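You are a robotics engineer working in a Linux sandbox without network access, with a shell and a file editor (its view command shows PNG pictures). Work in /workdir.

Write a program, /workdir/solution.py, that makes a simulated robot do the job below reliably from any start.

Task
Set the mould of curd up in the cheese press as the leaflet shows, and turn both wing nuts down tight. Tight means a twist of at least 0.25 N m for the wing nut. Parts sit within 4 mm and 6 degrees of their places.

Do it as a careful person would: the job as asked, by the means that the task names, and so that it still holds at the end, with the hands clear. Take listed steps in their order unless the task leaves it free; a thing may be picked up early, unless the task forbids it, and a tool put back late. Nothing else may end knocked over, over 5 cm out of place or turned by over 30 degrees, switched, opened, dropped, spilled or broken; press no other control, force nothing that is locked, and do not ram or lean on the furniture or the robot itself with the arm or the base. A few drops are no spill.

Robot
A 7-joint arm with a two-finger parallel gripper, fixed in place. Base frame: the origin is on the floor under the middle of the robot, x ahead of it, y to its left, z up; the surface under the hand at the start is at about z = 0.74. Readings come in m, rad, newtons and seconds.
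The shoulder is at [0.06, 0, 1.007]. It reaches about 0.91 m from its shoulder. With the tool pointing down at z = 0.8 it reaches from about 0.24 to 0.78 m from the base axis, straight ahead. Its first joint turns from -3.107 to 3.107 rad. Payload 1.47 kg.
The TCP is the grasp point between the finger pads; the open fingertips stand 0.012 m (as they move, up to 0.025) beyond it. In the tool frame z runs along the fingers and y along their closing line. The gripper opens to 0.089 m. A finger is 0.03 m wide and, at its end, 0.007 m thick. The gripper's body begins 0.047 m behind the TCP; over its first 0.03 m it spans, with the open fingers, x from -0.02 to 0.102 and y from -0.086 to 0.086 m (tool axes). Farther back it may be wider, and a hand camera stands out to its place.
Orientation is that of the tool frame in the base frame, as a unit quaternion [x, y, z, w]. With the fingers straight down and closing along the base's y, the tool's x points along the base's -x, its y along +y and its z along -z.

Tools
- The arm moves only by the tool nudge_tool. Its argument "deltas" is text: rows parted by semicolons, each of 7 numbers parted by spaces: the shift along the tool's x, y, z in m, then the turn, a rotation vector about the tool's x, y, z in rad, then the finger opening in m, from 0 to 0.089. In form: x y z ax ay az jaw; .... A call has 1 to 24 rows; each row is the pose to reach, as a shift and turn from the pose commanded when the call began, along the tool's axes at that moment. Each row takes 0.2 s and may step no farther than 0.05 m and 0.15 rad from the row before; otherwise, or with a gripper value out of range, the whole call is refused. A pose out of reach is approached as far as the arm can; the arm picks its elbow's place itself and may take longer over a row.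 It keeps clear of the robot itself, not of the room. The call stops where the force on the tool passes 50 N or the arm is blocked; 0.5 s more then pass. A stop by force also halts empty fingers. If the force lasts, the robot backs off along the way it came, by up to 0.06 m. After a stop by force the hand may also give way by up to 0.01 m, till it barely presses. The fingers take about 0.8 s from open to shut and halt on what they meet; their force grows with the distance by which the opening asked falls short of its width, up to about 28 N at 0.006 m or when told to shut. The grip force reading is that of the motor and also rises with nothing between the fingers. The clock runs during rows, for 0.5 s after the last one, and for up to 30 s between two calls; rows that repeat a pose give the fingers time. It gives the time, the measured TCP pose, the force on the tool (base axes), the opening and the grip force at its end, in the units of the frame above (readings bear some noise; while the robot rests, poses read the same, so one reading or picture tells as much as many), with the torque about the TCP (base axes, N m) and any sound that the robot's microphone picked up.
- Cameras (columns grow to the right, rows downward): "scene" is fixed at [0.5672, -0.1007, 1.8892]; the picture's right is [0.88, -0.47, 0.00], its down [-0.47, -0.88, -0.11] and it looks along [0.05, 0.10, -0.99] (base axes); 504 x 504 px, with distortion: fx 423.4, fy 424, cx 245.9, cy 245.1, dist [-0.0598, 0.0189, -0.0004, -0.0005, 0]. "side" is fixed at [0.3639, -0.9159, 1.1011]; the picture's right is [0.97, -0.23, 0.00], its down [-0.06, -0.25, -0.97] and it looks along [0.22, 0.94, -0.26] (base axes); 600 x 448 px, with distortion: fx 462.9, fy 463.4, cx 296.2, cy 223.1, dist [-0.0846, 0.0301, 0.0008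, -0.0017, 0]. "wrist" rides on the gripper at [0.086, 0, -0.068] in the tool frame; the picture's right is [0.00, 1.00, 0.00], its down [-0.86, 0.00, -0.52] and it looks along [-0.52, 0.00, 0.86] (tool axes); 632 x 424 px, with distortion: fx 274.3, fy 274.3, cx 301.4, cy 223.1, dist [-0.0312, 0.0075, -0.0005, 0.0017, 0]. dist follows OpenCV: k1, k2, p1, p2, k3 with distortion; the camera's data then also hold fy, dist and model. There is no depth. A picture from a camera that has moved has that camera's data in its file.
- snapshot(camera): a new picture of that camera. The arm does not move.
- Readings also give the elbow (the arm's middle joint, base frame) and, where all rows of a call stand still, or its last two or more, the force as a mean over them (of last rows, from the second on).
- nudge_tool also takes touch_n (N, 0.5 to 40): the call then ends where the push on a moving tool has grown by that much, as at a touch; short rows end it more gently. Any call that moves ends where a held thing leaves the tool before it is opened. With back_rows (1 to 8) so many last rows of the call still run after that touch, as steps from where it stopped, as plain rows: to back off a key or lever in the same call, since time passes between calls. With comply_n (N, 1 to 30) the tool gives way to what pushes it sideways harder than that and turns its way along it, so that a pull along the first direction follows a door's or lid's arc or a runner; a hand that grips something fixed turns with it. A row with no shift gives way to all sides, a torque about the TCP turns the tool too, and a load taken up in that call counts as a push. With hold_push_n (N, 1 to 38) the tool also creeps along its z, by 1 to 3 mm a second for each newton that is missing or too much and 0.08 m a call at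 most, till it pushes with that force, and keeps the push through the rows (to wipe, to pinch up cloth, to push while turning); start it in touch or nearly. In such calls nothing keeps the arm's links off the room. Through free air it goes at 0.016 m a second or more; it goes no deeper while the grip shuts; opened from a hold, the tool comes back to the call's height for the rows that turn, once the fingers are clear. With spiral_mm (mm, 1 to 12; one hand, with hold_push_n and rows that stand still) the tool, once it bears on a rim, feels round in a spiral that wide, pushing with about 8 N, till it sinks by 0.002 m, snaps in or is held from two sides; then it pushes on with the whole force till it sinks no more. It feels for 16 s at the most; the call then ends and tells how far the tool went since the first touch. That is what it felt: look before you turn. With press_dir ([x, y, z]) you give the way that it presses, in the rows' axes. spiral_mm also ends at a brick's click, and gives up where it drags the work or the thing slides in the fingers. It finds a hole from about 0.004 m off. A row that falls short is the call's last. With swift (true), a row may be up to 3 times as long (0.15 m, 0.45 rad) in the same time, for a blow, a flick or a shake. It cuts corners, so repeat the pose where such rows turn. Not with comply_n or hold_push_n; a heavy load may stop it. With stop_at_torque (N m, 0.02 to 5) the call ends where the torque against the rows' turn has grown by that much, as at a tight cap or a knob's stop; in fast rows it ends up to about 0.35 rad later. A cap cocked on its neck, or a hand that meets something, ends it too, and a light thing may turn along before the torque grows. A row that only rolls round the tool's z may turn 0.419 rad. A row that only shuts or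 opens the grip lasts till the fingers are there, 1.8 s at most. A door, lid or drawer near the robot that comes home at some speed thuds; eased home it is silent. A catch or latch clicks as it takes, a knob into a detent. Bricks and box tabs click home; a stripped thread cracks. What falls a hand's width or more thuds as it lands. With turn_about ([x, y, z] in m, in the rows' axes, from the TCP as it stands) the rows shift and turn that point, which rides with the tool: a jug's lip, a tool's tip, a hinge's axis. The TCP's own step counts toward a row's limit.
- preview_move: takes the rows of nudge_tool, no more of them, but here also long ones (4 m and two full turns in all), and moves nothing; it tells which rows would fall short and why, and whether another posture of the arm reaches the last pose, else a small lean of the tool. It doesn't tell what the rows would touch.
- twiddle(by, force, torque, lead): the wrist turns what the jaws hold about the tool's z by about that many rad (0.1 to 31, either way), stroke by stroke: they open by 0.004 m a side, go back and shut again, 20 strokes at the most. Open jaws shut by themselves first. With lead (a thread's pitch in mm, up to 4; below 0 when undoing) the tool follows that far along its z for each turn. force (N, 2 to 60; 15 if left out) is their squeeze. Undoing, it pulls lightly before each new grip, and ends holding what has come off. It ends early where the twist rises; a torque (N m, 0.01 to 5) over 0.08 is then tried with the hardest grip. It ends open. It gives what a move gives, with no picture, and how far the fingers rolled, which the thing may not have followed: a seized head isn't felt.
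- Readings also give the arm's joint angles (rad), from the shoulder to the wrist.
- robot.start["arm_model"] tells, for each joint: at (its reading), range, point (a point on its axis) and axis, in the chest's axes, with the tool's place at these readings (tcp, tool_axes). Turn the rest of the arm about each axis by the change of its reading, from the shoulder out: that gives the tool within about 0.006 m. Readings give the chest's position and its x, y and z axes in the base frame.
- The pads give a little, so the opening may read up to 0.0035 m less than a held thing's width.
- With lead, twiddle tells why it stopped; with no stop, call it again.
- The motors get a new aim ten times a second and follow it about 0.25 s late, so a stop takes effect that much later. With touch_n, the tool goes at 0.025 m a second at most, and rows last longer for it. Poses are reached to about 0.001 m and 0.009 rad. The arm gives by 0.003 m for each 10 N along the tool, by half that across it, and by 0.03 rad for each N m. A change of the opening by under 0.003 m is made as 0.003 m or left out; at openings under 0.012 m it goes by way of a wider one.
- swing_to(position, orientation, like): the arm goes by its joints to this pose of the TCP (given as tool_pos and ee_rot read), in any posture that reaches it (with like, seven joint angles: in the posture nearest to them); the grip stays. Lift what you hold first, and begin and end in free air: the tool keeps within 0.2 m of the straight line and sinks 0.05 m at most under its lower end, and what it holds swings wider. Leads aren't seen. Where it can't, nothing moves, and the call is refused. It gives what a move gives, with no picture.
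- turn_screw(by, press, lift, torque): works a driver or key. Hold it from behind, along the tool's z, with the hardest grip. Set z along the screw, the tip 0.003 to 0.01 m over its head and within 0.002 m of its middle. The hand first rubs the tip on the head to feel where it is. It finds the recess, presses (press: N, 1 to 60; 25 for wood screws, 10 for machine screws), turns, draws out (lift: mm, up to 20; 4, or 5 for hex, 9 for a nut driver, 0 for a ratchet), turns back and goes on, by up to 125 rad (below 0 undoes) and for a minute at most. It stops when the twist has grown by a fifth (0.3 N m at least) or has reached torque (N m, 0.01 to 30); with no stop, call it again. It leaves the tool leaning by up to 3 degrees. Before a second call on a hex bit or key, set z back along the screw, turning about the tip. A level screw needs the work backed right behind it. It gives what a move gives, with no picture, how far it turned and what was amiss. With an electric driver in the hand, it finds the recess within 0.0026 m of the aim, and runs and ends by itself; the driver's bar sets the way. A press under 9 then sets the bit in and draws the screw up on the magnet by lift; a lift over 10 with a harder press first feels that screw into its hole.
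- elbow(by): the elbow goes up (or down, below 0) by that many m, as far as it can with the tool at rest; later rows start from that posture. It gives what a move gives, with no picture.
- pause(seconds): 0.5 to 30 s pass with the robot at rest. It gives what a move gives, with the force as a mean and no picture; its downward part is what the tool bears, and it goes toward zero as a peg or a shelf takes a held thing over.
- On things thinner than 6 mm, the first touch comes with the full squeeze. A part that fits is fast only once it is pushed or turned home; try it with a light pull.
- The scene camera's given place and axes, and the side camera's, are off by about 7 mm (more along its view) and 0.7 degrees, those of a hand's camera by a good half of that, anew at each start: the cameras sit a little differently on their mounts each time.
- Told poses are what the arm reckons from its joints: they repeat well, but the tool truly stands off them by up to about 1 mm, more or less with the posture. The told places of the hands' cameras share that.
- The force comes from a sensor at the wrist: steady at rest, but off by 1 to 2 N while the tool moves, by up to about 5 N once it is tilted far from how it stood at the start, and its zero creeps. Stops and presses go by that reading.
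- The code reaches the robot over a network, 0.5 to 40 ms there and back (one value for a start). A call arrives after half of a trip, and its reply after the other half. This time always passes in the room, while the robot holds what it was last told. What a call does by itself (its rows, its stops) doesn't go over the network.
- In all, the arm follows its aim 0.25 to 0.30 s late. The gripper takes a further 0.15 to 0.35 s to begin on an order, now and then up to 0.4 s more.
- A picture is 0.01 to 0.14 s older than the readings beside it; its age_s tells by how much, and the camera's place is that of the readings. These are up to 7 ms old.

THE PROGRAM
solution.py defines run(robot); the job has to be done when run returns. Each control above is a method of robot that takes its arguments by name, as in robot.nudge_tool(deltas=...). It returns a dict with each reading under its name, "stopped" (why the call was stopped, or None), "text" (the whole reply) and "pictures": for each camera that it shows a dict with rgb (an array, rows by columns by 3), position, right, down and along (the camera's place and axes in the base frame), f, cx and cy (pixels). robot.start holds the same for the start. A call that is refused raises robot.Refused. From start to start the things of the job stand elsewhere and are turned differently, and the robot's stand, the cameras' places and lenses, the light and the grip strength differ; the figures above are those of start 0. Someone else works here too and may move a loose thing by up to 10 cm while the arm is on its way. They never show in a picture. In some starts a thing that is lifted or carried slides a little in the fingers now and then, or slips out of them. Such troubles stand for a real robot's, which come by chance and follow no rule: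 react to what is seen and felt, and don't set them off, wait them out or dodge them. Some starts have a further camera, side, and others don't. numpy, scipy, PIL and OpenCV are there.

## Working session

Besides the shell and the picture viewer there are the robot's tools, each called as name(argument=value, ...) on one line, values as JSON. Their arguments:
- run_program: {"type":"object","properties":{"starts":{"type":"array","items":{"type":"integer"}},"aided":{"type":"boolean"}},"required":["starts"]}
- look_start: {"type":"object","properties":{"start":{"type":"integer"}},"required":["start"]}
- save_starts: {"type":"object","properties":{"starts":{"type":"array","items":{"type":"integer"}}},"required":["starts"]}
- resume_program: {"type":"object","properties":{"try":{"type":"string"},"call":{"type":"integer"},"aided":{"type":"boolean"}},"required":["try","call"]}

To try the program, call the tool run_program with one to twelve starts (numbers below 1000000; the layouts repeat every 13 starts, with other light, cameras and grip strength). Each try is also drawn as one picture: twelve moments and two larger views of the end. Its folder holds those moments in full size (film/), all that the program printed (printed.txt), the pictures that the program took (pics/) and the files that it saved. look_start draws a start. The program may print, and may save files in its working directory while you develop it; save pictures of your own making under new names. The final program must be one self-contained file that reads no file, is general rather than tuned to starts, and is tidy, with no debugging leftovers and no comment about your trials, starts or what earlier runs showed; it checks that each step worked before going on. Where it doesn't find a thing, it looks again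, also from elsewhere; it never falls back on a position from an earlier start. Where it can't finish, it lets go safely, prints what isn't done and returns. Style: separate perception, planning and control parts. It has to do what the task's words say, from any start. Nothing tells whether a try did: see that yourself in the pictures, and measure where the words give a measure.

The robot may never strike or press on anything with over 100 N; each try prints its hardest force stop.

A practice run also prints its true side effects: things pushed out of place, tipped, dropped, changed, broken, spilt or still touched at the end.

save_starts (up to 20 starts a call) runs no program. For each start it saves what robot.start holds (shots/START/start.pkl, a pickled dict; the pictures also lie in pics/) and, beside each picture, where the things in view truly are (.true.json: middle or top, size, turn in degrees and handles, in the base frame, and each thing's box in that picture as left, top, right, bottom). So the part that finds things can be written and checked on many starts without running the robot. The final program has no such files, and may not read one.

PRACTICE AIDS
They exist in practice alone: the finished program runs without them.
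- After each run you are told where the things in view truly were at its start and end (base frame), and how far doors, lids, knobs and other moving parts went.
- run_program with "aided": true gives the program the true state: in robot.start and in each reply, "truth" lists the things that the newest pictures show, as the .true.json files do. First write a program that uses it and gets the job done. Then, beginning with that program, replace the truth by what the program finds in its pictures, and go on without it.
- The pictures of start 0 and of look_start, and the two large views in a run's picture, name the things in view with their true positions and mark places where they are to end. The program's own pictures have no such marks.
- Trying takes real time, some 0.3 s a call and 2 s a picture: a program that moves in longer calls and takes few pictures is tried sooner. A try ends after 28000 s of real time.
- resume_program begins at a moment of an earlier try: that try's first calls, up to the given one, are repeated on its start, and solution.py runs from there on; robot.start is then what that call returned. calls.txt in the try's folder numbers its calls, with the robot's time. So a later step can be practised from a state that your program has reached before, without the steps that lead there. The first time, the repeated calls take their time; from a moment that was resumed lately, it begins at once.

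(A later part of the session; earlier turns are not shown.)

```bash
cd /workdir && sed -n 1121,1700p solution.py
```

```text
    def within(self, tool):
        """The pose, shifted toward the robot or away from it as far as is needed to reach it."""
        easy = self.place(self.bearing(tool[:3, 3]), 0.45, tool[2, 3])
        while self.spare(tool) < self.LEAST_SPARE and length(easy - tool[:3, 3]) > 2 * MM:
            tool = moved(tool, 2 * MM * unit(easy - tool[:3, 3]))
        return tool

    def comfort(self, tool, rise):
        """How easily the arm takes a pose and rises from it; minus infinity if it cannot."""
        roll = abs(self.attitude(tool)[1])
        spare = min(self.spare(tool), self.spare(raised(tool, rise)))
        if roll > self.MOST_ROLL or spare < self.LEAST_SPARE / 2:
            return -np.inf
        return 0.4 * min(spare / 0.03, 1) + 0.25 * np.clip(self.bend(tool) / 0.35, -1, 1) - 0.06 * roll


class Terrain:
    """A map of the things' heights, in copies that are widened by 0, 1, 2 and more cells."""
    CELL, SIZE = 0.004, 600
    NARROW, WIDE = 3, 5

    def __init__(self, things, floor):
        heights = np.full((self.SIZE, self.SIZE), floor, np.float32)
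        for thing in things:
            np.maximum.at(heights, self._cells(thing.skin), thing.skin[:, 2])
        heights = cv2.morphologyEx(heights, cv2.MORPH_CLOSE, np.ones((3, 3)))
        self.maps = np.array([cv2.dilate(heights, cv2.getStructuringElement(cv2.MORPH_ELLIPSE, (size, size)))
                              for size in range(1, 2 * self.WIDE + 2, 2)])

    def _cells(self, points):
        cells = np.clip(np.rint(points[..., :2] / self.CELL).astype(int) + self.SIZE // 2, 0, self.SIZE - 1)
        return cells[..., 0], cells[..., 1]

    def headroom(self, points, margin):
        """How far each point is above all that stands within a margin of so many cells."""
        return points[..., 2] - self.maps[(margin, *self._cells(points))]

    def margin(self, points):
        """By how many cells, up to the narrow margin, each point is clear of the things at its sides."""
        return sum(self.headroom(points, margin) > 0.01 for margin in range(1, self.NARROW + 1))


class Pilot:
    """Keeps the hand, the wrist and the load off the things."""
    OVERHEAD = 0.022            # how high they pass over a thing
    STRIDE, TURN = 0.025, 0.115
    ROUND_PRESS = [(0.17, 0, 0), (0.16, -0.17, 0), (0, -0.18, 0), (-0.16, -0.17, 0), (-0.17, 0, 0)]

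    def __init__(self, reach, scene):
        self.reach, self.scene = reach, scene

    def room(self, tool, gap, things, load=None):
        """The hand's least distance from the table and the things, as a share of what it should keep."""
        points = hand_shape(gap).skin[::3]
        wanted = np.minimum(0.005 + 0.13 * (finger_reach(gap) - points[:, 2]), 0.025)
        joints = self.reach.wrist_line(tool)
        points = np.vstack([apply(tool, points), joints])
        girth = np.append(np.zeros(len(wanted)), [self.reach.GIRTH] * len(joints))
        wanted = np.append(wanted, [0.03] * len(joints))
        least = min(1.0, ((points[:, 2] - girth - self.scene.table) / wanted).min())
        if load:
            carried = apply(tool, load.skin[::2])
            points, girth = np.vstack([points, carried]), np.append(girth, np.zeros(len(carried)))
            wanted = np.append(wanted, [0.018] * len(carried))
        for thing in things:
            if length(points - thing.middle).min() < thing.shape.size + self.reach.GIRTH + 0.03:
                local = apply(inverse(thing.pose), points)
                near = thing.shape.bounds.distance(local) - girth < wanted
                if near.any():
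                    least = min(least, ((thing.shape.distance(local[near]) - girth[near]) / wanted[near]).min())
        return least

    def room_above(self, tool, gap, things, rise):
        """The least room on the way straight down to a pose from so far above it."""
        least = 1.0
        for height in spaced(4 * MM, rise, 0.025):
            if least > 0:
                least = min(least, self.room(raised(tool, height), gap, things))
        return least

    def viewpoint(self, place, z, gap):
        """A free pose, at least so high, from which the camera looks down on a place."""
        bearing, radius = self.reach.bearing(place), length((place - self.reach.shoulder)[:2])
        for tilt in np.array([25, 15, 5, -5]) * DEG:
            ahead = 0.06 - (z - place[2] + 0.04) * np.tan(25 * DEG - tilt)
            spot = self.reach.place(bearing, max(radius - ahead, 0.27), z)
            tool = self.reach.within(tool_pose(spot, bearing, tilt))
            if self.reach.bend(tool) > 0.3:
                break
        while self.room(tool, gap, self.scene.things()) < 1:
            tool = self.reach.within(raised(tool, 0.02))
        return tool

    def _points(self, tool, gap, load):
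        """Points of the load, of the hand and of the wrist's lower side."""
        ball = self.reach.GIRTH * unit(np.array(list(product((-2, -1, 1, 2), (-2, -1, 1, 2), (-2, 0)))))
        wrist = (self.reach.wrist_line(tool)[:, None] + ball).reshape(-1, 3)
        parts = [load.skin] if load else []
        return np.vstack([apply(tool, np.vstack([*parts, hand_shape(gap).skin[::2]])), wrist])

    def clearing(self, tool, gap, load):
        """How far the hand has to rise to bring itself and its load clear of all things."""
        terrain = Terrain(self.scene.things(), self.scene.table)
        return max(self.OVERHEAD - terrain.headroom(self._points(tool, gap, load), 1).min(), 0)

    def _routes(self, start, end, turn_early):
        """Rows of poses to the end, with no regard to their height: straight, and round the press."""
        corners = list(apply(self.scene.press.pose, self.ROUND_PRESS)) if self.scene.press else []
        detours = [corners[first:last + 1] for last in range(len(corners)) for first in range(last + 1)]
        for detour in [[], *detours, *(detour[::-1] for detour in detours if len(detour) > 1)]:
            ways = np.cumsum(length(np.diff([start[:3, 3], *detour, end[:3, 3]], axis=0)[:, :2]))
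            if not detour or ways[-1] < 3.5 * length((end - start)[:2, 3]):
                turns = self.reach.blend(start, end, ways[:-1] / max([MM, *ways[:len(ways) - turn_early]]))
                waypoints = [moved(tool, (corner - tool[:3, 3]) * [1, 1, 0])
                             for tool, corner in zip(turns, detour)]
                yield [start, *self.reach.through(start, [*waypoints, end], self.STRIDE, self.TURN)]

    def _heights(self, route, terrain, gap, load):
        """The least heights at which a route is clear. Its margins are narrow only near cramped ends."""
        points = np.float32([self._points(tool, gap, load) for tool in route])
        heights = np.array([tool[2, 3] for tool in route])
        of_load = np.arange(points.shape[1]) < (len(load.skin) if load else 0)
        widest = np.where(of_load, Terrain.NARROW, Terrain.WIDE)
        ends = [(end[:, :2], terrain.margin(end)) for end in (points[0], points[-1])]
        needs = []
        for share in (0, 0.33, 0.67, 1):
            between = points[:-1] + share * np.diff(points, axis=0)
            margins = [margin + length(between[..., :2] - end) / 0.025 for end, margin in ends]
            headroom = terrain.headroom(between, np.minimum(np.minimum(*margins), widest).astype(int))
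            needs.append(heights[:-1] + share * np.diff(heights) + self.OVERHEAD - headroom.min(axis=1))
        needs = [heights[0], *np.max(needs, axis=0), heights[-1]]
        return np.maximum(needs[:-1], needs[1:])

    def _cost(self, way, load):
        """A way's length. It counts for more where a load would fall far, or into the press."""
        places = np.array([tool[:3, 3] for tool in way])
        weights = np.ones(len(way))
        if load:
            middles = np.array([apply(tool, load.middle) for tool in way])
            fall = np.clip(middles[:, 2] - load.shape.height / 2 - self.scene.table, 0, 0.15)
            middles[:, 2] = self.scene.table
            weights += fall / np.where(self.scene.press.distance(middles) < 0.02, 0.006, 0.05)
        return length(np.diff(places, axis=0)) @ (weights[:-1] + weights[1:]) / 2

    def path(self, start, end, gap, load=None):
        """Waypoints of the best clear way to the end, if there is one.

        A load is carried low. The empty hand stays above any part that may stand where it is not expected.
        """
        things, ways = self.scene.things(), []
        terrain = Terrain(things, self.scene.table + (0 if load else MOULD.height))
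        for route in self._routes(start, end, turn_early=load is not None):
            least = self._heights(route, terrain, gap, load)
            level = np.minimum(np.maximum.accumulate(least), np.maximum.accumulate(least[::-1])[::-1])
            apart = self.STRIDE * np.abs(np.subtract.outer(*[np.arange(len(route))] * 2))
            for heights, slope in ((least, 4), (level, 4)) if load else ((level, 1),):
                heights = (heights - slope * apart).max(axis=1)
                ways.append([start, *(raised(tool, z - tool[2, 3]) for tool, z in zip(route, heights)), end])
        cramped = min(0.35, *(self.room(tool, gap, things, load) - 0.05 for tool in (start, end)))
        for way in sorted(ways, key=lambda way: self._cost(way, load)):
            way = [self.reach.within(tool) for before, tool in zip(way, way[1:])
                   if not alike(before, tool, 0.1 * MM, 0.001)]
            passed = self.reach.through(start, way, 0.015, 0.1)
            if all(self.room(tool, gap, things, load) > cramped for tool in passed):
                return way or [end]
        return None


@dataclass(eq=False)
class Step:
    """A step of the leaflet. Heights are those of the part's foot over the table."""
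    shape: Shape
    at: tuple                   # its place, in the frame of the press
    height: float
    mouth: float = ROD_TOP      # the height at which it enters what guides it
    guide: "Step" = None        # the step whose part guides it, if the press itself does not
    part: Thing = None          # once it is seated

    @property
    def entry(self):
        return self.mouth - self.height

    @property
    def slack(self):
        """How far the seated part's height may seem to be off."""
        return min(0.75 * self.entry, 4 * MM)

    def seat(self, press):
        """The pose in which the part is to end: with its guide, but as near its true place as that allows."""
        seat = press.pose @ pose((*self.at, self.height))
        if self.guide:
            off = (self.guide.part.place - seat[:3, 3])[:2]
            seat[:2, 3] += unit(off) * max(length(off) - 0.5 * MM, 0)
        return seat

    def met_by(self, thing, press):
        off = inverse(self.seat(press)) @ thing.pose
        turned = thing.shape.period and abs(wrap(yaw_of(off), thing.shape.period))
        return length(off[:3, 3]) < 3.2 * MM and turned < 4 * DEG


def leaflet_steps():
    def upon(guide, shape, rise):
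        return Step(shape, (0, 0), guide.height + rise, guide.height + guide.shape.height, guide)

    steps = [Step(CUP, (0, RECESS_Y), RECESS_FLOOR, PLATE_TOP), Step(TRAY, (0, 0), PLINTH_TOP, PLINTH_RIM)]
    for shape, rise in (MOULD, TRAY_FLOOR), (FOLLOWER, CURD_TOP), (BLOCK, FOLLOWER_DISC):
        steps.append(upon(steps[-1], shape, rise))
    for shape in BAR, SPRING, BAR, WASHER, NUT:
        height = steps[-1].height + steps[-1].shape.height
        steps += [Step(shape, (x, 0), height) for x in ((0,) if shape is BAR else both(ROD_X))]
    return steps


@dataclass
class Grip:
    """The ways in which a standing part may be held to bring it to its seat."""
    width: float
    lowest: float                   # the height of the fingertips over the part's foot
    bite: float                     # the length over which the pads bear on it
    tilts: tuple                    # of the hand, in degrees, the best first
    spots: tuple = ((0, 0, 0),)     # (x, y, azimuth) on the part
    play: float = 0.008             # the room beside each open finger
    leans: tuple = (0,)             # sideways, in degrees; the closing pads then tip the part along

    @property
    def opening(self):
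        return min(self.width + 2 * self.play, WIDE_OPEN)

    def hold(self, x, y, azimuth, tilt):
        """The pose of the held part in the tool's frame."""
        height = self.lowest + PAD_HALF * np.sin(tilt) + self.bite / 2 * np.cos(tilt)
        pads = tool_pose((x, y, height), azimuth, tilt)
        return inverse(pads @ pose((0, 0, self.bite / 2 - finger_reach(self.width))))

    def tool(self, hold, part_pose, turn, lean=0.0):
        pads = pose((0, 0, finger_reach(self.width) - self.bite / 2))
        return part_pose @ pose(turn=turn * UP) @ inverse(hold) @ pads @ pose(turn=(lean, 0, 0)) @ inverse(pads)


GRIPS = {
    CUP: Grip(0.0445, 0.008, 0.02, (0, 15, 30)),
    TRAY: Grip(0.024, 0.001, 0.012, (15, 25, 35, 5), [(0, -0.0695, np.pi / 2)]),
    MOULD: Grip(0.082, 0.032, 0.026, (30, 38, 45, 52, 20)),
    FOLLOWER: Grip(0.018, 0.0145, 0.016, (10, 0, 18), play=0.007),
    BLOCK: Grip(0.05, 0.026, 0.018, (15, 25, 5)),
    BAR: Grip(0.034, 0.002, 0.012, (0, 10, 20), [(0.025, 0, 0), (0.018, 0, 0)]),
    SPRING: Grip(0.0225, 0.018, 0.018, (20, 30, 10, 0)),
    WASHER: Grip(0.03, 0.001, 0.006, (0, 5, 10), play=0.006),
    NUT: Grip(0.021, 0.003, 0.012, (0,), [(0, 0, 0)], leans=(0, 3, -3, 6, -6)),
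}


@dataclass
class Pinch:
    """A way to hold a part that lies in any way, only to put it down again."""
    width: float
    at: tuple                   # the point between the pads
    line: tuple = None          # along which they close; none if any line across its axis will do

    def closing(self, part_pose, wanted):
        """The line along which the pads can close that is nearest to the wanted one."""
        axis = part_pose[:3, 2]
        line = part_pose[:3, :3] @ self.line if self.line else unit(wanted - (wanted @ axis) * axis)
        return line * np.sign(line @ wanted)

    def hold(self, part_pose, tool):
        """The part's pose in the tool's frame once the closing pads have set it straight."""
        hold = inverse(tool) @ part_pose @ pose(self.at)
        across = np.array([0, 1.0, 0])
        return moved(hold, turn=cross(self.closing(hold, across), across)) @ inverse(pose(self.at))


def _round(diameter, heights, end_to_end=None):
    ends = [Pinch(end_to_end, (0, 0, end_to_end / 2), (0, 0, 1))] if end_to_end else []
    return [Pinch(diameter, (0, 0, height)) for height in heights] + ends


# For each part: the lean, in degrees, from which it falls back on its foot, and its pinches.
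PINCHES = {
    CUP: (30, _round(0.0445, (0.012, 0.022), 0.033)),
    TRAY: (40, [Pinch(0.024, (0, -0.0695, 0.009), (1, 0, 0)), Pinch(0.003, (0, 0.0505, 0.013), (0, 1, 0)),
                *(Pinch(0.003, (x, 0, 0.013), (1, 0, 0)) for x in both(0.0545))]),
    MOULD: (22, _round(0.082, (0.036, 0.052), 0.072)),
    FOLLOWER: (50, _round(0.018, (0.025,)) + _round(0.074, (0.007,))),
< truncated lines 286-302 >
...at its seat; none if it cannot be seated so


class Planner:
    """Chooses how to take the parts up and where to put them aside."""
    HOVER = 0.025               # the height of a part over its mouth while it is lined up
    ASIDE_TILTS = np.arange(-25, 66) * DEG
    MOST_SKEW = 23 * DEG

    def __init__(self, pilot):
        self.pilot, self.reach, self.scene = pilot, pilot.reach, pilot.scene
        self.failed = []        # the poses at which the hand did not get hold of a part

    def _doubt(self, tool):
        return 0.4 * sum(alike(tool, failed, 0.012, 0.35) for failed in self.failed)

    def over(self, thing, tool, width):
        """How far the hand has to rise from a grasp to have its fingertips well over the thing."""
        return thing.skin[:, 2].max() - apply(tool, finger_reach(width) * UP)[2] + 0.04

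    def _merit(self, tool, entry, rise, gap, things):
        """How well the hand gets down to a pose from above it; minus infinity if it cannot."""
        comfort = self.reach.comfort(tool, entry)
        room = self.pilot.room_above(tool, gap, things, rise) if comfort > -np.inf else 0
        return room + comfort - self._doubt(tool) if room > 0.4 else -np.inf

    def _takes(self, thing):
        """For each hold in which a standing part can be taken up: its merit, the tool's pose and the hold."""
        grip, others = GRIPS[thing.shape], self.scene.things(but=thing)
        rise = thing.shape.height - grip.lowest + 0.04
        for rank, (tilt, spot) in enumerate(product(grip.tilts, grip.spots)):
            hold, takes = grip.hold(*spot, tilt * DEG), []
            for turn, lean in product(thing.shape.turns, np.array(grip.leans) * DEG):
                tool = grip.tool(hold, thing.pose, turn, lean)
                takes.append((self._merit(tool, rise, rise, grip.opening, others) - 4 * abs(lean), tool))
            merit, tool = max(takes, key=lambda take: take[0])
            if merit > 0:
                yield merit - 0.1 * rank, tool, hold

    def grasp(self, thing, step):
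        """The best way to take a standing part and to bring it down to its seat, if there is one."""
        grip, seat, others = GRIPS[thing.shape], step.seat(self.scene.press), self.scene.things(but=thing)
        rise, turns = max(step.entry + self.HOVER, thing.shape.height - grip.lowest + 0.04), thing.shape.turns
        best, best_merit = None, -np.inf
        for merit, tool, hold in self._takes(thing):
            putting = [self._merit(grip.tool(hold, seat, turn), step.entry, rise, grip.opening, others)
                       for turn in turns]
            if merit + max(putting) > best_merit:
                best = Grasp(tool, hold, grip.width, grip.opening, turns[np.argmax(putting)])
                best_merit = merit + max(putting)
        return best

    def _put_down(self, shape, hold):
        """The hand's best tilt to put a held part down, and its worth: above zero if the part will stand."""
        leans = shape.lean(hold[0, 2] * np.sin(self.ASIDE_TILTS) - hold[2, 2] * np.cos(self.ASIDE_TILTS))
        sure = np.maximum(1 - leans / (PINCHES[shape][0] * DEG), 0)
        lying = -np.abs(leans - np.pi / 2) - 0.1 * np.abs(self.ASIDE_TILTS)
        worths = np.where(sure > 0, 1.1 + 0.7 * np.sqrt(sure), lying)
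        return self.ASIDE_TILTS[worths.argmax()], worths.max()

    @staticmethod
    def _depths(load, width, tilt):
        """How far the load, and the hand with the room that it needs, reach below the TCP at a tilt."""
        down, hand = -tool_pose((0, 0, 0), 0, tilt)[2, :3], hand_shape(width).skin
        return (load.skin @ down).max(), (hand @ down + 0.08 * (finger_reach(width) - hand[:, 2])).max()

    def _bites(self, thing, pinch, pads):
        """Poses of the tool about a pinch, each with how far its pads overlap the two points of contact."""
        tip, floor = finger_reach(pinch.width), self.scene.ground(thing.middle)
        contacts = pads[:3, 3] + np.outer(both(pinch.width / 2), pinch.closing(thing.pose, pads[:3, 1]))
        for aside in np.array([0, -5, 5, -10, 10]) * MM:
            corners = apply(pads, [(aside + x, 0, 0) for x in both(PAD_HALF)])
            deepest = (floor - corners[:, 2].min()) / pads[2, 2]
            for depth in set(np.minimum([0.012, 0.008, 0.005, 0.003], deepest)):
                tool = pads @ pose((aside, 0, depth - tip))
                bite = ([PAD_HALF, tip] - np.abs(apply(inverse(tool), contacts)[:, ::2])).min()
                if bite > 1.2 * MM:
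                    yield tool, bite

    def _pinches(self, thing):
        """All ways to pinch a part with the fingers side by side, each with its merit so far."""
        for pinch in PINCHES[thing.shape][1]:
            across = thing.pose[:3, :3] @ pinch.line if pinch.line else cross(UP, thing.pose[:3, 2])
            for azimuth, tilt in product(np.arctan2(across[1], across[0]) + np.arange(24) * 15 * DEG,
                                         np.array([-28, -15, 0, 15, 30, 45, 58]) * DEG):
                pads = tool_pose(apply(thing.pose, pinch.at), azimuth, tilt)
                skew = np.arccos(min(pinch.closing(thing.pose, pads[:3, 1]) @ pads[:3, 1], 1))
                if skew > self.MOST_SKEW or (comfort := self.reach.comfort(pads, 0.04)) == -np.inf:
                    continue
                last_tilt, worth = self._put_down(thing.shape, pinch.hold(thing.pose, pads))
                merit = comfort + worth - 1.2 * skew - 0.15 * abs(tilt)
                opening = min(pinch.width + 0.012 + 0.03 * np.sin(skew), WIDE_OPEN)
                for tool, bite in self._bites(thing, pinch, pads):
                    hold = pinch.hold(thing.pose, tool)
                    fall = max(-np.subtract(*self._depths(Thing(thing.shape, hold), pinch.width, last_tilt)), 0)
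                    yield (merit - 1.5 * MM / bite - fall / 0.01 - self._doubt(tool),
                           Grasp(tool, hold, pinch.width, opening))

    def pinch(self, thing):
        """The best way to take up a part that has fallen or stands awkwardly, if there is one."""
        others, best, best_merit = self.scene.things(but=thing), None, -np.inf
        for merit, grasp in sorted(self._pinches(thing), key=lambda pair: -pair[0]):
            if merit + 1 <= best_merit:
                break
            if self.pilot.room(raised(grasp.tool, MM), grasp.width, others) < 0.1:
                continue
            rise = self.over(thing, grasp.tool, grasp.width)
            room = self.pilot.room_above(grasp.tool, grasp.opening, others, rise)
            if room > max(0.3, best_merit - merit):
                if self.pilot.room_above(raised(grasp.tool, -3 * MM), grasp.opening, [thing], rise) > 0.1:
                    best, best_merit = grasp, merit + room
        return best

    def _free_spots(self, near):
        """Places on the table that lie apart from one another, the freest first."""
        grid = np.array([self.reach.place(bearing, radius, self.scene.table)
                         for radius in np.arange(0.36, 0.7, 0.03)
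                         for bearing in np.arange(-1, 1, 0.03 / radius)])
        grid = grid[[self.scene.on_table(spot) for spot in grid]]
        free = np.min([thing.distance(grid + 4 * MM * UP) for thing in self.scene.things()], axis=0)
        spots = []
        for spot in grid[np.argsort(0.1 * length(grid - near) - np.minimum(free, 0.09))]:
            if all(length(spot - other) > 0.04 for other in spots):
                spots.append(spot)
        return spots[:30]

    def _room_aside(self, part, tool, opening, stands):
        """How free a part would be where it is put aside; minus infinity if it could not be taken up again."""
        things = self.scene.things()
        free = min(thing.distance(part.skin[::3]).min() for thing in things)
        room = self.pilot.room_above(tool, opening, things, 0.06) if free > 0.008 else 0
        upright = Thing(part.shape, pose((*part.middle[:2], self.scene.table), yaw_of(part.pose) * UP))
        if room < 0.5 or stands and not any(self._takes(upright)):
            return -np.inf
        return room + min(free / 0.05, 1)

    def aside(self, load, grasp, near):
        """The tool's pose that puts the load down where, and turned so that, it is easily taken up."""
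        tilt, worth = self._put_down(load.shape, load.pose)
        height, options = self.scene.table + max(self._depths(load, grasp.width, tilt)), []
        for (rank, spot), roll in product(enumerate(self._free_spots(near)), np.arange(-120, 121, 30) * DEG):
            bearing = self.reach.bearing(spot)
            tool = tool_pose(spot, bearing + roll, tilt) @ pose(-load.middle)
            tool[2, 3] = height
            part = Thing(load.shape, tool @ load.pose)
            merit = self.reach.comfort(tool, 0.05) + min(self.reach.bend(tool), 0.6) - 0.02 * rank
            outward = 0 if worth > 0 else min(part.pose[:3, 2] @ heading(bearing), 0.2)
            options.append((merit + outward, tool, part))
        best, best_merit = None, -np.inf
        for merit, tool, part in sorted(options, key=lambda option: -option[0]):
            if merit + 2 > best_merit:
                merit += self._room_aside(part, tool, grasp.opening, worth > 0)
                best, best_merit = (tool, merit) if merit > best_merit else (best, best_merit)
        return best


# ======================================================================================
# Control: moves
# ======================================================================================

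class Mishap(Exception):
    """A step has gone wrong and may be tried again."""


class Failure(Exception):
    """The job cannot be finished."""


@dataclass
class Strain:
    """What bears on the hand, and how far it is off its commanded place, both seen from above."""
    push: np.ndarray
    twist: float
    give: np.ndarray

    def __sub__(self, other):
        return Strain(self.push - other.push, self.twist - other.twist, self.give - other.give)

    @property
    def off_centre(self):
        """The shift that would relieve the hand. The joints hold against a light push."""
        way = unit(self.push)
        gave = max(self.give @ way, 0) if length(self.push) > 2.5 else 0
        return way * min(0.3 * MM * length(self.push) + gave, 8 * MM)


class Arm:
    """Moves the tool to poses in the base frame and keeps the newest readings."""
    MOST_ROWS = 24

    def __init__(self, robot):
        self.robot, self.reach = robot, Reach(robot.start)
        self.opening = WIDE_OPEN
        self._note(robot.start)

    def _note(self, reply, aim=None, leeway=1):
        """Takes a call's readings. The aim is the commanded pose, from which rows count."""
        self.tool = pose(reply["tool_pos"], Rotation.from_quat(reply["ee_rot"]).as_rotvec())
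        self.force, self.moment = np.array(reply["force"]), np.array(reply["moment"])
        self.gap, self.joints = reply["finger_gap"], np.array(reply["joint angles"])
        stopped = reply["stopped"]
        if aim is not None and not stopped and not alike(self.tool, aim, 0.006 * leeway, 0.03 * leeway):
            stopped = "it fell short"
        self.aim = self.tool if aim is None or stopped else aim
        return stopped

    def _call(self, control, **arguments):
        try:
            return control(**arguments)
        except self.robot.Refused as refusal:
            raise Mishap(f"the robot refused a move ({refusal})") from refusal

    def strain(self):
        return Strain(self.force[:2], self.moment[2], (self.tool - self.aim)[:2, 3])

    def follow(self, poses, leeway=1, **options):
        """Goes through the poses, one row each. Gives the reason if it was stopped or fell short.

        A hand that grips something fixed may end farther off than a free one: by so many times, its leeway.
        """
        for first in range(0, len(poses), self.MOST_ROWS):
            targets = poses[first:first + self.MOST_ROWS]
            steps = [inverse(self.aim) @ target for target in targets]
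            rows = [[*step[:3, 3], *turn_of(step), self.opening] for step in steps]
            text = "; ".join(" ".join(f"{value:.5f}" for value in row) for row in rows)
            reply = self._call(self.robot.nudge_tool, deltas=text, **options)
            if stopped := self._note(reply, targets[-1], leeway):
                return stopped
        return None

    def go(self, *waypoints, stride=0.032, turn=0.12, **options):
        if stopped := self.follow(self.reach.through(self.aim, waypoints, stride, turn), **options):
            raise Mishap(f"a move did not end as planned ({stopped.split(';')[0]})")

    def settle(self, target, within=0.5 * MM):
        """Goes to a pose nearby, and corrects what it misses as far as the joints allow."""
        if not alike(self.aim, target, 0.1 * MM, 0.001):
            self.go(target, stride=0.01)
        for _ in range(3):
            if not alike(self.tool, target, within, 10 * within):
                miss = inverse(target) @ self.tool
                self.aim = target @ pose(miss[:3, 3] / 2, turn_of(miss) / 2)
                self.follow([target])

    def lower(self, stages, force):
        """Goes straight down by (depth, stride) stages. Tells whether it met something."""
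        poses, depth = [], 0.0
        for end, stride in stages:
            if end > depth:
                poses += [raised(self.aim, -way) for way in spaced(depth, end, stride)[1:]]
                depth = end
        return self.follow(poses, touch_n=force) is not None

    def lift(self, height, stride=0.015, **options):
        return self.follow([raised(self.aim, way) for way in spaced(0, height, stride)[1:]], **options)

    def bear_down(self, poses, force, **options):
        """Goes through the poses while it pushes down with the force."""
        self.follow(poses, hold_push_n=force, press_dir=(-self.aim[2, :3]).tolist(), **options)
        self.count_from_here()

    def count_from_here(self, axes=UP):
        """Takes the measured place for the commanded one, along the axes in which a push has changed it."""
        self.aim = moved(self.aim, (self.tool - self.aim)[:3, 3] * axes)

    def set_jaws(self, opening):
        if opening != self.opening:
            self.opening = opening
            if self.follow([self.aim]):
                self.follow([self.aim])

    def swing(self, target):
        """Goes to a pose in free air by the joints, and ends with the elbow up."""
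        like = [self.reach.bearing(target[:3, 3]), 0.3, 0, 1.6, 0, 1.2, -self.reach.attitude(target)[1]]
        self._note(self._call(self.robot.swing_to, position=target[:3, 3].tolist(), like=list(map(float, like)),
                              orientation=Rotation.from_matrix(target[:3, :3]).as_quat().tolist()))

    def winding(self):
        """How far the upper arm and the forearm are turned about their own length; 1 is far."""
```

```bash
cd /workdir && sed -n 1701,2286p solution.py
```

```text
        return max(abs(self.joints[2]), abs(self.joints[4]) / 1.2)

    def picture(self):
        return Picture(self.robot.snapshot(camera="wrist")["pictures"]["wrist"], self.tool, self.gap)


class Hand:
    """The arm among the things: it takes clear ways and knows what it holds."""

    def __init__(self, arm, scene):
        self.arm, self.scene, self.pilot = arm, scene, Pilot(arm.reach, scene)
        self.load = None        # the held thing, in the tool's frame

    def held(self):
        """The held thing in the base frame."""
        return Thing(self.load.shape, self.arm.tool @ self.load.pose)

    def holds(self):
        return self.load is not None and self.arm.gap > self.arm.opening + 1.5 * MM

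    def travel(self, target):
        way = self.pilot.path(self.arm.aim, self.arm.reach.within(target), self.arm.gap, self.load)
        if way is None:
            raise Mishap("there is no clear way for the hand")
        self.arm.go(*way)

    def rise(self, least, force):
        """Goes straight up till the hand and its load are clear. Tells whether nothing held it back."""
        height = max(self.pilot.clearing(self.arm.tool, self.arm.gap, self.load), least)
        return self.arm.lift(height, stride=5 * MM, touch_n=force) is None

    def overview(self, bearing, height=0.35):
        """A pose above all things."""
        place = self.arm.reach.place(bearing, 0.87 - height, self.scene.table + height)
        return tool_pose(place, bearing, 25 * DEG)

    def unwind(self, limit=1.0):
        """Brings the arm back to its plain posture, high in the air, if it is wound up beyond the limit."""
        if self.arm.winding() < limit:
            return False
        high = self.overview(self.arm.reach.bearing(self.arm.tool[:3, 3]), 0.45)
        self.travel(moved(self.arm.aim, (high - self.arm.aim)[:3, 3]))
        for height in 0, 0.08:
            with suppress(Mishap):
                self.arm.swing(raised(high, height))
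                break
        return True


# ======================================================================================
# Control: skills
# ======================================================================================

class Scout:
    """Moves the camera about to find the things."""
    LARGE = {BOARD: 1, TRAY: 1, BAR: 2, MOULD: 1, FOLLOWER: 1, BLOCK: 1, CUP: 1, LEAFLET: 1}
    SMALL = {WASHER: 2, NUT: 2, SPRING: 2}

    def __init__(self, hand):
        self.hand, self.arm, self.scene, self.eye = hand, hand.arm, hand.scene, hand.scene.eye
        self.middle = self.arm.reach.place(0.1, 0.54, self.scene.table)
        self.examined = []      # the places at which the thing that is sought was not

    def survey(self):
        self.arm.lift(max(self.scene.table + 0.36 - self.arm.tool[2, 3], 0.0), stride=0.03)
        wide = self._sweep((-28, 8, 40))
        self.eye.align_on_fingers(wide)
        if not self._take_stock(wide):
            self._take_stock(wide + self._sweep((-50, -10, 25, 60)))
        if not self.scene.press:
            raise Failure("the press is nowhere to be seen")
        for board in self.scene.stock(BOARD):
            close = [self.look_at(board.place, 0.16)]
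            for shape, count in self.SMALL.items():
                self.scene.discover(shape, close, board.place, 0.2, count)
        self.scene.pegs = [Thing(PEG, spring.pose) for spring in self.scene.stock(SPRING)]

    def _sweep(self, degrees):
        first, *rest = sorted(np.array(degrees) * DEG, reverse=bool(self.arm.tool[1, 3] > 0))
        self.arm.swing(self.hand.overview(first))
        pictures = [self.arm.picture()]
        for bearing in rest:
            self.arm.go(self.hand.overview(bearing))
            pictures.append(self.arm.picture())
        return pictures

    def _take_stock(self, wide):
        """Finds the press and the large things. Tells whether none is missing."""
        if not self.scene.press and not self._find_press(wide):
            return False
        for shape, count in self.LARGE.items():
            self.scene.discover(shape, wide, self.middle, 0.6, count)
        return all(len(self.scene.stock(shape)) == count for shape, count in self.LARGE.items())

    def _find_press(self, wide):
        """Finds the press, and with it how the camera sits on the hand."""
        fits = self.eye.search(PRESS, wide, self.middle, 0.4)
        if not fits or best_of(fits).share < 0.2:
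            return False
        rough, close = best_of(fits).pose, []
        for azimuth in self.arm.reach.bearing(rough[:3, 3]) + np.array([100, 0, -100]) * DEG:
            self.arm.go(self.arm.reach.within(tool_pose(apply(rough, (0, -0.03, 0.3)), azimuth)))
            close.append(self.arm.picture())
        fit = self.eye.calibrate(rough, wide + close)
        if fit.share >= Scene.SURE:
            self.scene.press, self.scene.table = Thing(PRESS, fit.pose), fit.pose[2, 3]
        return fit.share >= Scene.SURE

    def look_at(self, place, height):
        """A picture of a place with the fingers so high over the table, or as much higher as they must be."""
        self.hand.unwind()
        opening = self.arm.opening if self.hand.load else WIDE_OPEN
        self.hand.travel(self.hand.pilot.viewpoint(place, self.scene.table + height, opening))
        self.arm.set_jaws(opening)
        return self.arm.picture()

    def close_ups(self, place):
        """Pictures of a place from three sides."""
        turn = pose(place, self.arm.reach.bearing(place) * UP)
        return [self.look_at(spot, place[2] - self.scene.table + 0.09)
                for spot in apply(turn, [(0.02, -0.07, 0), (-0.07, 0, 0), (0.02, 0.07, 0)])]

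    def find(self, shape):
        """Looks for one more such thing: where one was last seen, round about, then all over the table."""
        scene, reach = self.scene, self.arm.reach
        near = scene.last_seen.get(shape, self.middle)
        around = [near + 0.12 * heading(reach.bearing(near) + turn) for turn in np.array([60, 180, 300]) * DEG]
        farther = [reach.place(bearing, radius, scene.table) for radius in (0.42, 0.68)
                   for bearing in spaced(-0.85, 0.95, 0.25 / radius)]
        for spot in [near, *around, *sorted(farther, key=lambda spot: length(spot - near))]:
            picture = self.look_at(np.array([*spot[:2], scene.table]), 0.18)
            if length((spot - scene.press.place)[:2]) < 0.22:
                self.check_press(picture)
            scene.refresh(picture)
            places = [place for place in scene.suspects(shape, picture, spot)
                      if sum(length(place - other) < 0.03 for other in self.examined) < 2]
            for place in places[:2]:
                self.examined.append(place)
                if scene.examine(shape, self.close_ups(place), place):
                    self.examined.clear()
                    return
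        raise Failure(f"a {shape.name} is nowhere to be seen")

    def check_press(self, picture):
        """Makes sure where the press is; if the picture does not show it, from above. Tells whether it did."""
        held = [self.hand.held()] if self.hand.load else []
        if self.scene.confirm_press(picture, held):
            return True
        picture = self.look_at(apply(self.scene.press.pose, (0, -0.04, 0)), 0.33)
        if not self.scene.follow_press([picture], held and [self.hand.held()]):
            raise Mishap("the press is not to be seen where it was")
        return False

    def _sits(self, step, part, pictures):
        """Whether a part that is seen is in its place. The tray can catch on a rim without that being felt."""
        flat = part.shape is not TRAY or self.scene.lies_flat(part, pictures)
        return flat and step.met_by(part, self.scene.press)

    def verify(self, step, picture):
        """Makes sure of a seated part, with a closer look if the picture leaves a doubt."""
        self.scene.confirm_press(picture)
        if not (self.scene.confirm(step.part, [picture]) and self._sits(step, step.part, [picture])):
            self.check_seat(step)

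    def look_over(self, step):
        """Takes and gives pictures of a seat from three sides, and measures the press anew in them."""
        pictures = self.close_ups(apply(step.seat(self.scene.press), step.shape.middle))
        self.scene.follow_press(pictures)
        return pictures

    def check_seat(self, step):
        """Looks closely whether the step's part sits in its place, and notes what it sees."""
        scene, pictures = self.scene, self.look_over(step)
        part = Thing(step.shape, step.seat(scene.press))
        if step.part:
            scene.forget(step.part)
        seen = scene.confirm(part, pictures, Scene.LIKELY if step.part else Scene.SURE)
        step.part = part if seen and self._sits(step, part, pictures) else None
        if seen:
            (scene.seated if step.part else scene.loose).append(part)


class Fitter:
    """Picks the parts up and puts them in their places."""
    LIFT = 0.028                # takes a part off a peg

    def __init__(self, hand, scout):
        self.hand, self.scout = hand, scout
        self.arm, self.scene, self.planner = hand.arm, hand.scene, Planner(hand.pilot)
        self.grasp = None

    def fetch(self, step):
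        """Takes up a part for the step. Tells whether it is held so that it can be seated."""
        seat = step.seat(self.scene.press)
        thing = min(self.scene.stock(step.shape),
                    key=lambda thing: (not thing.fallen, length((thing.pose - seat)[:2, 3])))
        self.grasp = None
        try:
            self._approach(thing, step)
            self._take(thing)
        except Mishap:
            self.scene.forget(thing)
            self.planner.failed += [self.grasp.tool] if self.grasp else []
            raise
        if not self.hand.rise(self.LIFT, force=15):
            raise Mishap(f"the {thing.shape.name} did not come up")
        if self.grasp.seat_turn is None:
            self.set_aside()
        return self.hand.load is not None

    def _approach(self, thing, step):
        """Brings the open hand over a thing, and follows it if it has been moved."""
        for attempt in range(5):
            grasp = (not thing.fallen and self.planner.grasp(thing, step)) or self.planner.pinch(thing)
            if grasp is None:
                raise Mishap(f"there is no way to grip the {thing.shape.name}")
            hover = raised(grasp.tool, self.planner.over(thing, grasp.tool, grasp.width))
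            self.arm.set_jaws(min(grasp.opening, self.arm.opening))
            self.hand.travel(hover)
            if not attempt and self.hand.unwind(1.6):
                self.hand.travel(hover)
            self.arm.set_jaws(grasp.opening)
            planned, picture = thing.pose, self.arm.picture()
            self.scene.refresh(picture)
            if not self.scene.confirm(thing, [picture]):
                raise Mishap(f"the {thing.shape.name} was no longer where it had been")
            if thing.fallen:
                if not alike(planned, thing.pose, 0.008, 0.3):
                    break
                thing.pose = planned
            if alike(planned, thing.pose, 0.006, 0.15):
                grasp.tool = thing.pose @ inverse(planned) @ grasp.tool
                self.grasp = grasp
                return
        raise Mishap(f"the {thing.shape.name} does not stay in its place")

    def _take(self, thing):
        """Goes down over the thing, closes the fingers on it and measures how it is held."""
        arm, scene, grasp = self.arm, self.scene, self.grasp
        depth, planned = self.planner.over(thing, grasp.tool, grasp.width) - 0.025, thing.pose
        arm.settle(raised(grasp.tool, depth))
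        arm.lower([(depth - 0.005, 5 * MM), (depth, MM)], force=6)
        if not alike(arm.tool, grasp.tool, 2.5 * MM, 0.03):
            raise Mishap(f"the fingers met something at the {thing.shape.name}")
        if not thing.fallen:
            arm.settle(grasp.tool)
            if not scene.confirm(thing, [arm.picture()]) or not alike(planned, thing.pose, 0.004, 0.15):
                raise Mishap(f"the {thing.shape.name} was not between the fingers")
        arm.set_jaws(max(grasp.width - (0.014 if thing.fallen else 0.008), 0))
        if not arm.opening + 2 * MM < arm.gap < grasp.width + (0.008 if thing.fallen else 0.002):
            raise Mishap(f"the fingers did not close on the {thing.shape.name}")
        thing.pose = grasp.tool @ grasp.hold
        if not thing.fallen:
            scene.confirm(thing, [arm.picture()])
        self.hand.load = Thing(thing.shape, inverse(arm.tool) @ thing.pose)
        scene.forget(thing)

    def _seating(self, step, turn):
        """The tool's pose at which the held part is in its seat."""
        return step.seat(self.scene.press) @ pose(turn=turn * UP) @ inverse(self.hand.load.pose)

    def line_up(self, step, turn):
        """Brings the held part to just over the mouth of its seat."""
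        def aim(height):
            return raised(self._seating(step, turn), step.entry + height)

        for _ in range(2):
            self.hand.travel(aim(self.planner.HOVER))
            picture = self.arm.picture()
            self.scene.follow_slide(self.hand.load, picture)
            if self.scout.check_press(picture) and alike(self.arm.tool, aim(self.planner.HOVER), 0.015, 0.1):
                break
        else:
            self.hand.travel(aim(self.planner.HOVER))
        self.arm.go(aim(3 * MM), stride=5 * MM, touch_n=6)
        self.arm.settle(aim(3 * MM))

    def seat(self, step):
        """Lowers the held part into its seat, feeling for the mouth if it catches there, and lets go."""
        arm, scene = self.arm, self.scene
        self.line_up(step, self.grasp.seat_turn)
        beyond = 0.5 * MM if step.mouth == ROD_TOP else step.slack + 2 * MM

        def above():
            return (arm.tool - self._seating(step, self.grasp.seat_turn))[2, 3]

        for _ in range(4):
            way = above()
            arm.lower([(min(8 * MM, way), MM), (way - step.slack, 4 * MM), (way + beyond, MM)], force=4)
            if not self.hand.holds() or above() < step.slack / 2:
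                break
            if above() > max(step.slack, step.entry - 4 * MM):
                arm.bear_down([arm.aim] * 3, 3, spiral_mm=3)
        if not self.hand.holds() or abs(above()) > step.slack:
            raise Mishap(f"the {step.shape.name} did not go down to its seat")
        if step.shape is TRAY:
            self._draw_forward()
        step.part = Thing(step.shape, step.seat(scene.press))
        scene.seated.append(step.part)
        self._release()
        self.scout.verify(step, arm.picture())
        if not step.part:
            raise Mishap(f"the {step.shape.name} does not sit in its place")

    def _draw_forward(self):
        """Draws the held part a little to the press's front, so that its far edge comes off the rim behind."""
        front = -self.scene.press.pose[:3, 1]
        self.arm.follow([moved(self.arm.aim, way * front) for way in spaced(0, 2 * MM, 0.5 * MM)], touch_n=3)

    def _release(self):
        """Lets go of the held thing and lifts the hand off it."""
        height = self.planner.over(self.hand.held(), self.arm.tool, self.grasp.width)
        self.arm.set_jaws(self.grasp.opening)
        self.hand.load = None
        self.arm.lift(height)
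        if not alike(self.arm.tool, self.arm.aim, 2 * MM, 0.03):
            self.arm.count_from_here(np.ones(3))

    def set_aside(self):
        """Puts the held thing down on a free place of the table, upright if it can."""
        target = self.planner.aside(self.hand.load, self.grasp, self.arm.tool[:3, 3])
        if target is None:
            raise Failure(f"there is no room to put the {self.hand.load.shape.name} down")
        self.hand.travel(raised(target, 0.03))
        self.arm.lower([(0.022, 4 * MM), (0.036, MM)], force=3)
        self.scene.forget(self.hand.held())
        self._release()

    def back_off(self):
        """After a mishap, frees the hand and lifts it clear. Tells whether it had lost what it held."""
        arm, hand = self.arm, self.hand
        lost = hand.load is not None and not hand.holds()
        if hand.holds() and hand.rise(5 * MM, force=20):
            try:
                self.set_aside()
            except Mishap:
                hand.unwind(1.6 if hand.holds() else np.inf)
                raise
            return False
        if hand.load:
            self.scene.forget(hand.held())
            hand.load = None
        arm.set_jaws(max(arm.opening, min(arm.gap + 0.012, WIDE_OPEN)))
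        hand.rise(0.02, force=20)
        return lost


class Tightener:
    """Starts the wing nuts on their rods and turns them down, half a turn at a stroke."""
    PITCH = 1.5 * MM
    LEAD = PITCH / (2 * np.pi)
    TIGHT = 0.35                # N m at rest, with a margin over what is asked for
    STOP = 0.48                 # N m while turning
    WIDE = 0.064                # the opening at which the fingers pass the wings
    BRISK, GENTLE = 0.14, 0.05  # the roll in one row
    LAST_ROLL = -np.pi / 2

    def __init__(self, fitter):
        self.fitter, self.hand, self.arm, self.scene = fitter, fitter.hand, fitter.arm, fitter.scene
        self.hold = GRIPS[NUT].hold(0, 0, 0, 0)
        self.axes = {}          # for each nut's step, where its rod is felt to stand
        self.twists = {}        # and the twist that the nut last stood

    def start(self, step):
        """Puts the held nut on its rod, turns it till it has taken the thread, and runs it down."""
        arm, hand = self.arm, self.hand
        for attempt in range(3):
            seat = step.seat(self.scene.press)
            self.fitter.line_up(step, arm.reach.bearing(seat[:3, 3]) - self.LAST_ROLL - yaw_of(seat))
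            idle = arm.force[2]
            if not arm.lower([(0.011, 0.5 * MM)], force=4) or not hand.holds():
                break
            if attempt:
                arm.bear_down([arm.aim] * 3, 3, spiral_mm=2)
            arm.bear_down([arm.aim @ hand.load.pose @ pose(turn=-turn * UP) @ inverse(hand.load.pose)
                           for turn in spaced(0, np.pi, self.BRISK)[1:]], 3)
            nut = hand.held()
            if hand.holds() and self._stands_pull(idle):
                self.axes[step], self.twists[step] = nut.place[:2].copy(), 0.0
                nut.pose = pose((*step.seat(self.scene.press)[:2, 3], nut.place[2]), yaw_of(nut.pose) * UP)
                step.part, hand.load = nut, None
                self.scene.seated.append(nut)
                arm.set_jaws(self.WIDE)
                arm.count_from_here()
                self._run_down(step)
                arm.lift(0.03)
                return
        raise Mishap("the wing nut did not take the thread")

    def _stands_pull(self, idle):
        """Pulls a little at a time. Tells whether the nut holds the hand back."""
        height = self.arm.tool[2, 3]
        for _ in range(7):
            self.arm.follow([raised(self.arm.aim, 0.8 * MM)] * 3)
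            if self.arm.tool[2, 3] - height > 2.5 * MM:
                break
            if self.arm.force[2] < idle - 2:
                self.arm.follow([raised(self.arm.aim, -0.8 * MM)])
                return True
        return False

    def _run_down(self, step):
        """Turns the nut till it has come down to its washer or begins to bear."""
        down = step.seat(self.scene.press)[2, 3] + self.PITCH / 2
        while step.part.place[2] > down and self.twists[step] < self.TIGHT / 2:
            self._stroke(step, self.BRISK)

    def _tool(self, step, roll, height=0.0):
        place = np.append(self.axes[step], step.part.place[2] + height)
        return pose(place, (self.arm.reach.bearing(place) + roll) * UP) @ inverse(self.hold)

    def _first_roll(self, step):
        """The roll, far back, at which the wings lie between the fingers."""
        middle = Reach.MOST_ROLL - np.pi / 2
        return wrap(yaw_of(step.part.pose) - self.arm.reach.bearing(step.part.place) - middle, np.pi) + middle

    def _stroke(self, step, pace):
        """Takes a new grip on the hub and turns it. Tells whether the nut is tight."""
        arm, nut, first = self.arm, step.part, self._first_roll(step)
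        rolls = spaced(arm.reach.attitude(arm.aim)[1], first, self.BRISK)[1:]
        if arm.follow([self._tool(step, roll) for roll in rolls]):
            raise Mishap("the fingers met the wing nut")
        arm.settle(arm.aim, within=1.5 * MM)
        idle = arm.strain()
        arm.set_jaws(GRIPS[NUT].width - 0.008)
        if abs(arm.gap - GRIPS[NUT].width) > 0.004:
            raise Mishap("the fingers did not close on the wing nut's hub")
        self.axes[step] += 0.7 * (arm.strain() - idle).off_centre
        self._turn(step, first, pace, idle)
        strain, turned = arm.strain() - idle, first - arm.reach.attitude(arm.tool)[1]
        if turned > 0.75 * np.pi and strain.twist < self.TIGHT:
            self.axes[step] += 0.5 * strain.off_centre
        self.twists[step] = strain.twist
        nut.pose = moved(nut.pose, -turned * self.LEAD * UP, -turned * UP)
        arm.set_jaws(self.WIDE)
        return strain.twist >= self.TIGHT

    def _turn(self, step, first, pace, idle):
        """Rolls on as far as it can or till the nut is tight, through the jerks of a hub that slips."""
        arm = self.arm
        for _ in range(12):
            now, twist = arm.reach.attitude(arm.aim)[1], (arm.strain() - idle).twist
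            if now < self.LAST_ROLL + 0.07 or twist >= self.TIGHT:
                return
            rolls = [now - 0.01, now - 0.03, *spaced(now - 0.06, self.LAST_ROLL, pace * 1.06)]
            tools = [self._tool(step, roll, (roll - first) * self.LEAD) for roll in rolls[:arm.MOST_ROWS]]
            if arm.follow(tools, leeway=4, stop_at_torque=self.STOP - twist):
                self._lean_on(idle)

    def _lean_on(self, idle):
        """Raises the twist little by little, at rest, till it is as great as is wanted."""
        for _ in range(6):
            if (self.arm.strain() - idle).twist < self.TIGHT:
                self.arm.follow([self.arm.aim @ pose(turn=0.007 * UP)] * 3, leeway=4)

    def _visit(self, step):
        """Looks how a nut stands, then turns it on. Tells whether it is tight, and whether it was so before."""
        arm, nut = self.arm, step.part
        self.hand.travel(self._tool(step, self._first_roll(step), 0.035))
        arm.set_jaws(self.WIDE)
        picture = arm.picture()
        if not self.fitter.scout.check_press(picture):
            self.axes[step] = nut.place[:2].copy()
            self.hand.travel(self._tool(step, self._first_roll(step), 0.035))
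            picture = arm.picture()
        seen = self.scene.follow_turn(nut, picture)
        if seen is not None and length(seen[:2] - self.axes[step]) > 2 * MM:
            self.axes[step] = seen[:2].copy()
        arm.go(self._tool(step, self._first_roll(step), 0.03))
        arm.go(self._tool(step, self._first_roll(step)), stride=5 * MM, touch_n=6)
        height = nut.place[2]
        self._run_down(step)
        tight = any(self._stroke(step, self.GENTLE) for _ in range(2))
        arm.lift(0.035)
        return tight, tight and height - nut.place[2] < self.PITCH / 8

    def tighten(self, steps):
        """Turns the nuts by turns, till one is found still tight after the other has been made so."""
        steps, other_tight = sorted(steps, key=lambda step: -step.part.place[2]), False
        for visit in range(24):
            tight, was_tight = self._visit(steps[visit % 2])
            if was_tight and other_tight:
                return
            other_tight = tight
        raise Failure("the wing nuts do not get tight")


# ======================================================================================
# Control: the job
# ======================================================================================

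class Job:
    TABLE = 0.74                # roughly; it is measured along with the press
    MOST_MISHAPS = 30
    MOST_HANDLINGS = 14         # of parts for one step

    def __init__(self, robot):
        self.scene = Scene(Eye(), self.TABLE)
        self.hand = Hand(Arm(robot), self.scene)
        self.scout = Scout(self.hand)
        self.fitter = Fitter(self.hand, self.scout)
        self.tightener = Tightener(self.fitter)
        self.steps = leaflet_steps()
        self.handlings = Counter()
        self.tight = False

    def open_steps(self):
        return [step for step in self.steps if not step.part]

    def advance(self):
        """Does the first open step, or brings a part for it into a better position."""
        steps = self.open_steps()
        for shape, count in Counter(step.shape for step in steps).items():
            while len(self.scene.stock(shape)) < count:
                self.scout.find(shape)
        self.handlings[steps[0]] += 1
        if self.handlings[steps[0]] > self.MOST_HANDLINGS:
            raise Failure(f"the {steps[0].shape.name} could not be brought to its seat")
        self.hand.unwind()
        if self.fitter.fetch(steps[0]):
            (self.tightener.start if steps[0].shape is NUT else self.fitter.seat)(steps[0])

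    def recover(self):
        """Frees the hand. If a part has fallen or caught at the press, looks what has become of that."""
        part = self.hand.load and self.hand.held()
        fell = self.fitter.back_off()
        if not part or length((part.middle - self.scene.press.place)[:2]) > 0.2:
            return
        current = self.open_steps()[0]
        over_seat = length((part.middle - current.seat(self.scene.press)[:3, 3])[:2]) < 0.04
        for step in self.steps[:2] if fell and current.shape in (TRAY, MOULD) else ():
            if step.part:
                self.scout.check_seat(step)
        if over_seat and current is self.open_steps()[0]:
            (self.scout.check_seat if fell and current.shape is not NUT else self.scout.look_over)(current)

    def work(self):
        """Does all that is still to be done."""
        if not self.scene.press:
            self.scout.survey()
        while self.open_steps():
            self.advance()
        if not self.tight:
            self.tightener.tighten([step for step in self.steps if step.shape is NUT])
            self.tight = True
        self.stand_clear()

    def stand_clear(self):
        """Takes the hand away, and makes sure of the cup, the one part that the nuts do not clamp."""
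        cup = self.steps[0]
        clear = self.hand.overview(self.hand.arm.reach.bearing(self.scene.press.place), 0.42)
        self.hand.travel(clear)
        self.scout.verify(cup, self.hand.arm.picture())
        self.hand.travel(clear)
        if not cup.part:
            raise Failure(f"the {cup.shape.name} has left its place")

    def finish(self):
        for mishaps in range(self.MOST_MISHAPS):
            try:
                if mishaps:
                    self.recover()
                return self.work()
            except Mishap as mishap:
                print(f"Trying again: {mishap}.")
        raise Failure("too much went wrong")

    def give_up(self, reason):
        """Lets go safely and tells what is not done."""
        try:
            self.fitter.back_off()
        except (Mishap, Failure) as trouble:
            print(f"The hand could not be cleared: {trouble}.")
        missing = [f"{step.shape.name} not seated" for step in self.open_steps()]
        print(f"Not done, since {reason}: {', '.join(missing + ['wing nuts not tight'] * (not self.tight))}.")


def run(robot):
    job = Job(robot)
    try:
        job.finish()
    except Exception as reason:     # whatever has gone wrong, the hand has to let go safely
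        job.give_up(reason)
    else:
        twists = " and ".join(f"{twist:.2f}" for twist in job.tightener.twists.values())
        print(f"The press is set up, and its wing nuts stand a twist of {twists} N m.")
```

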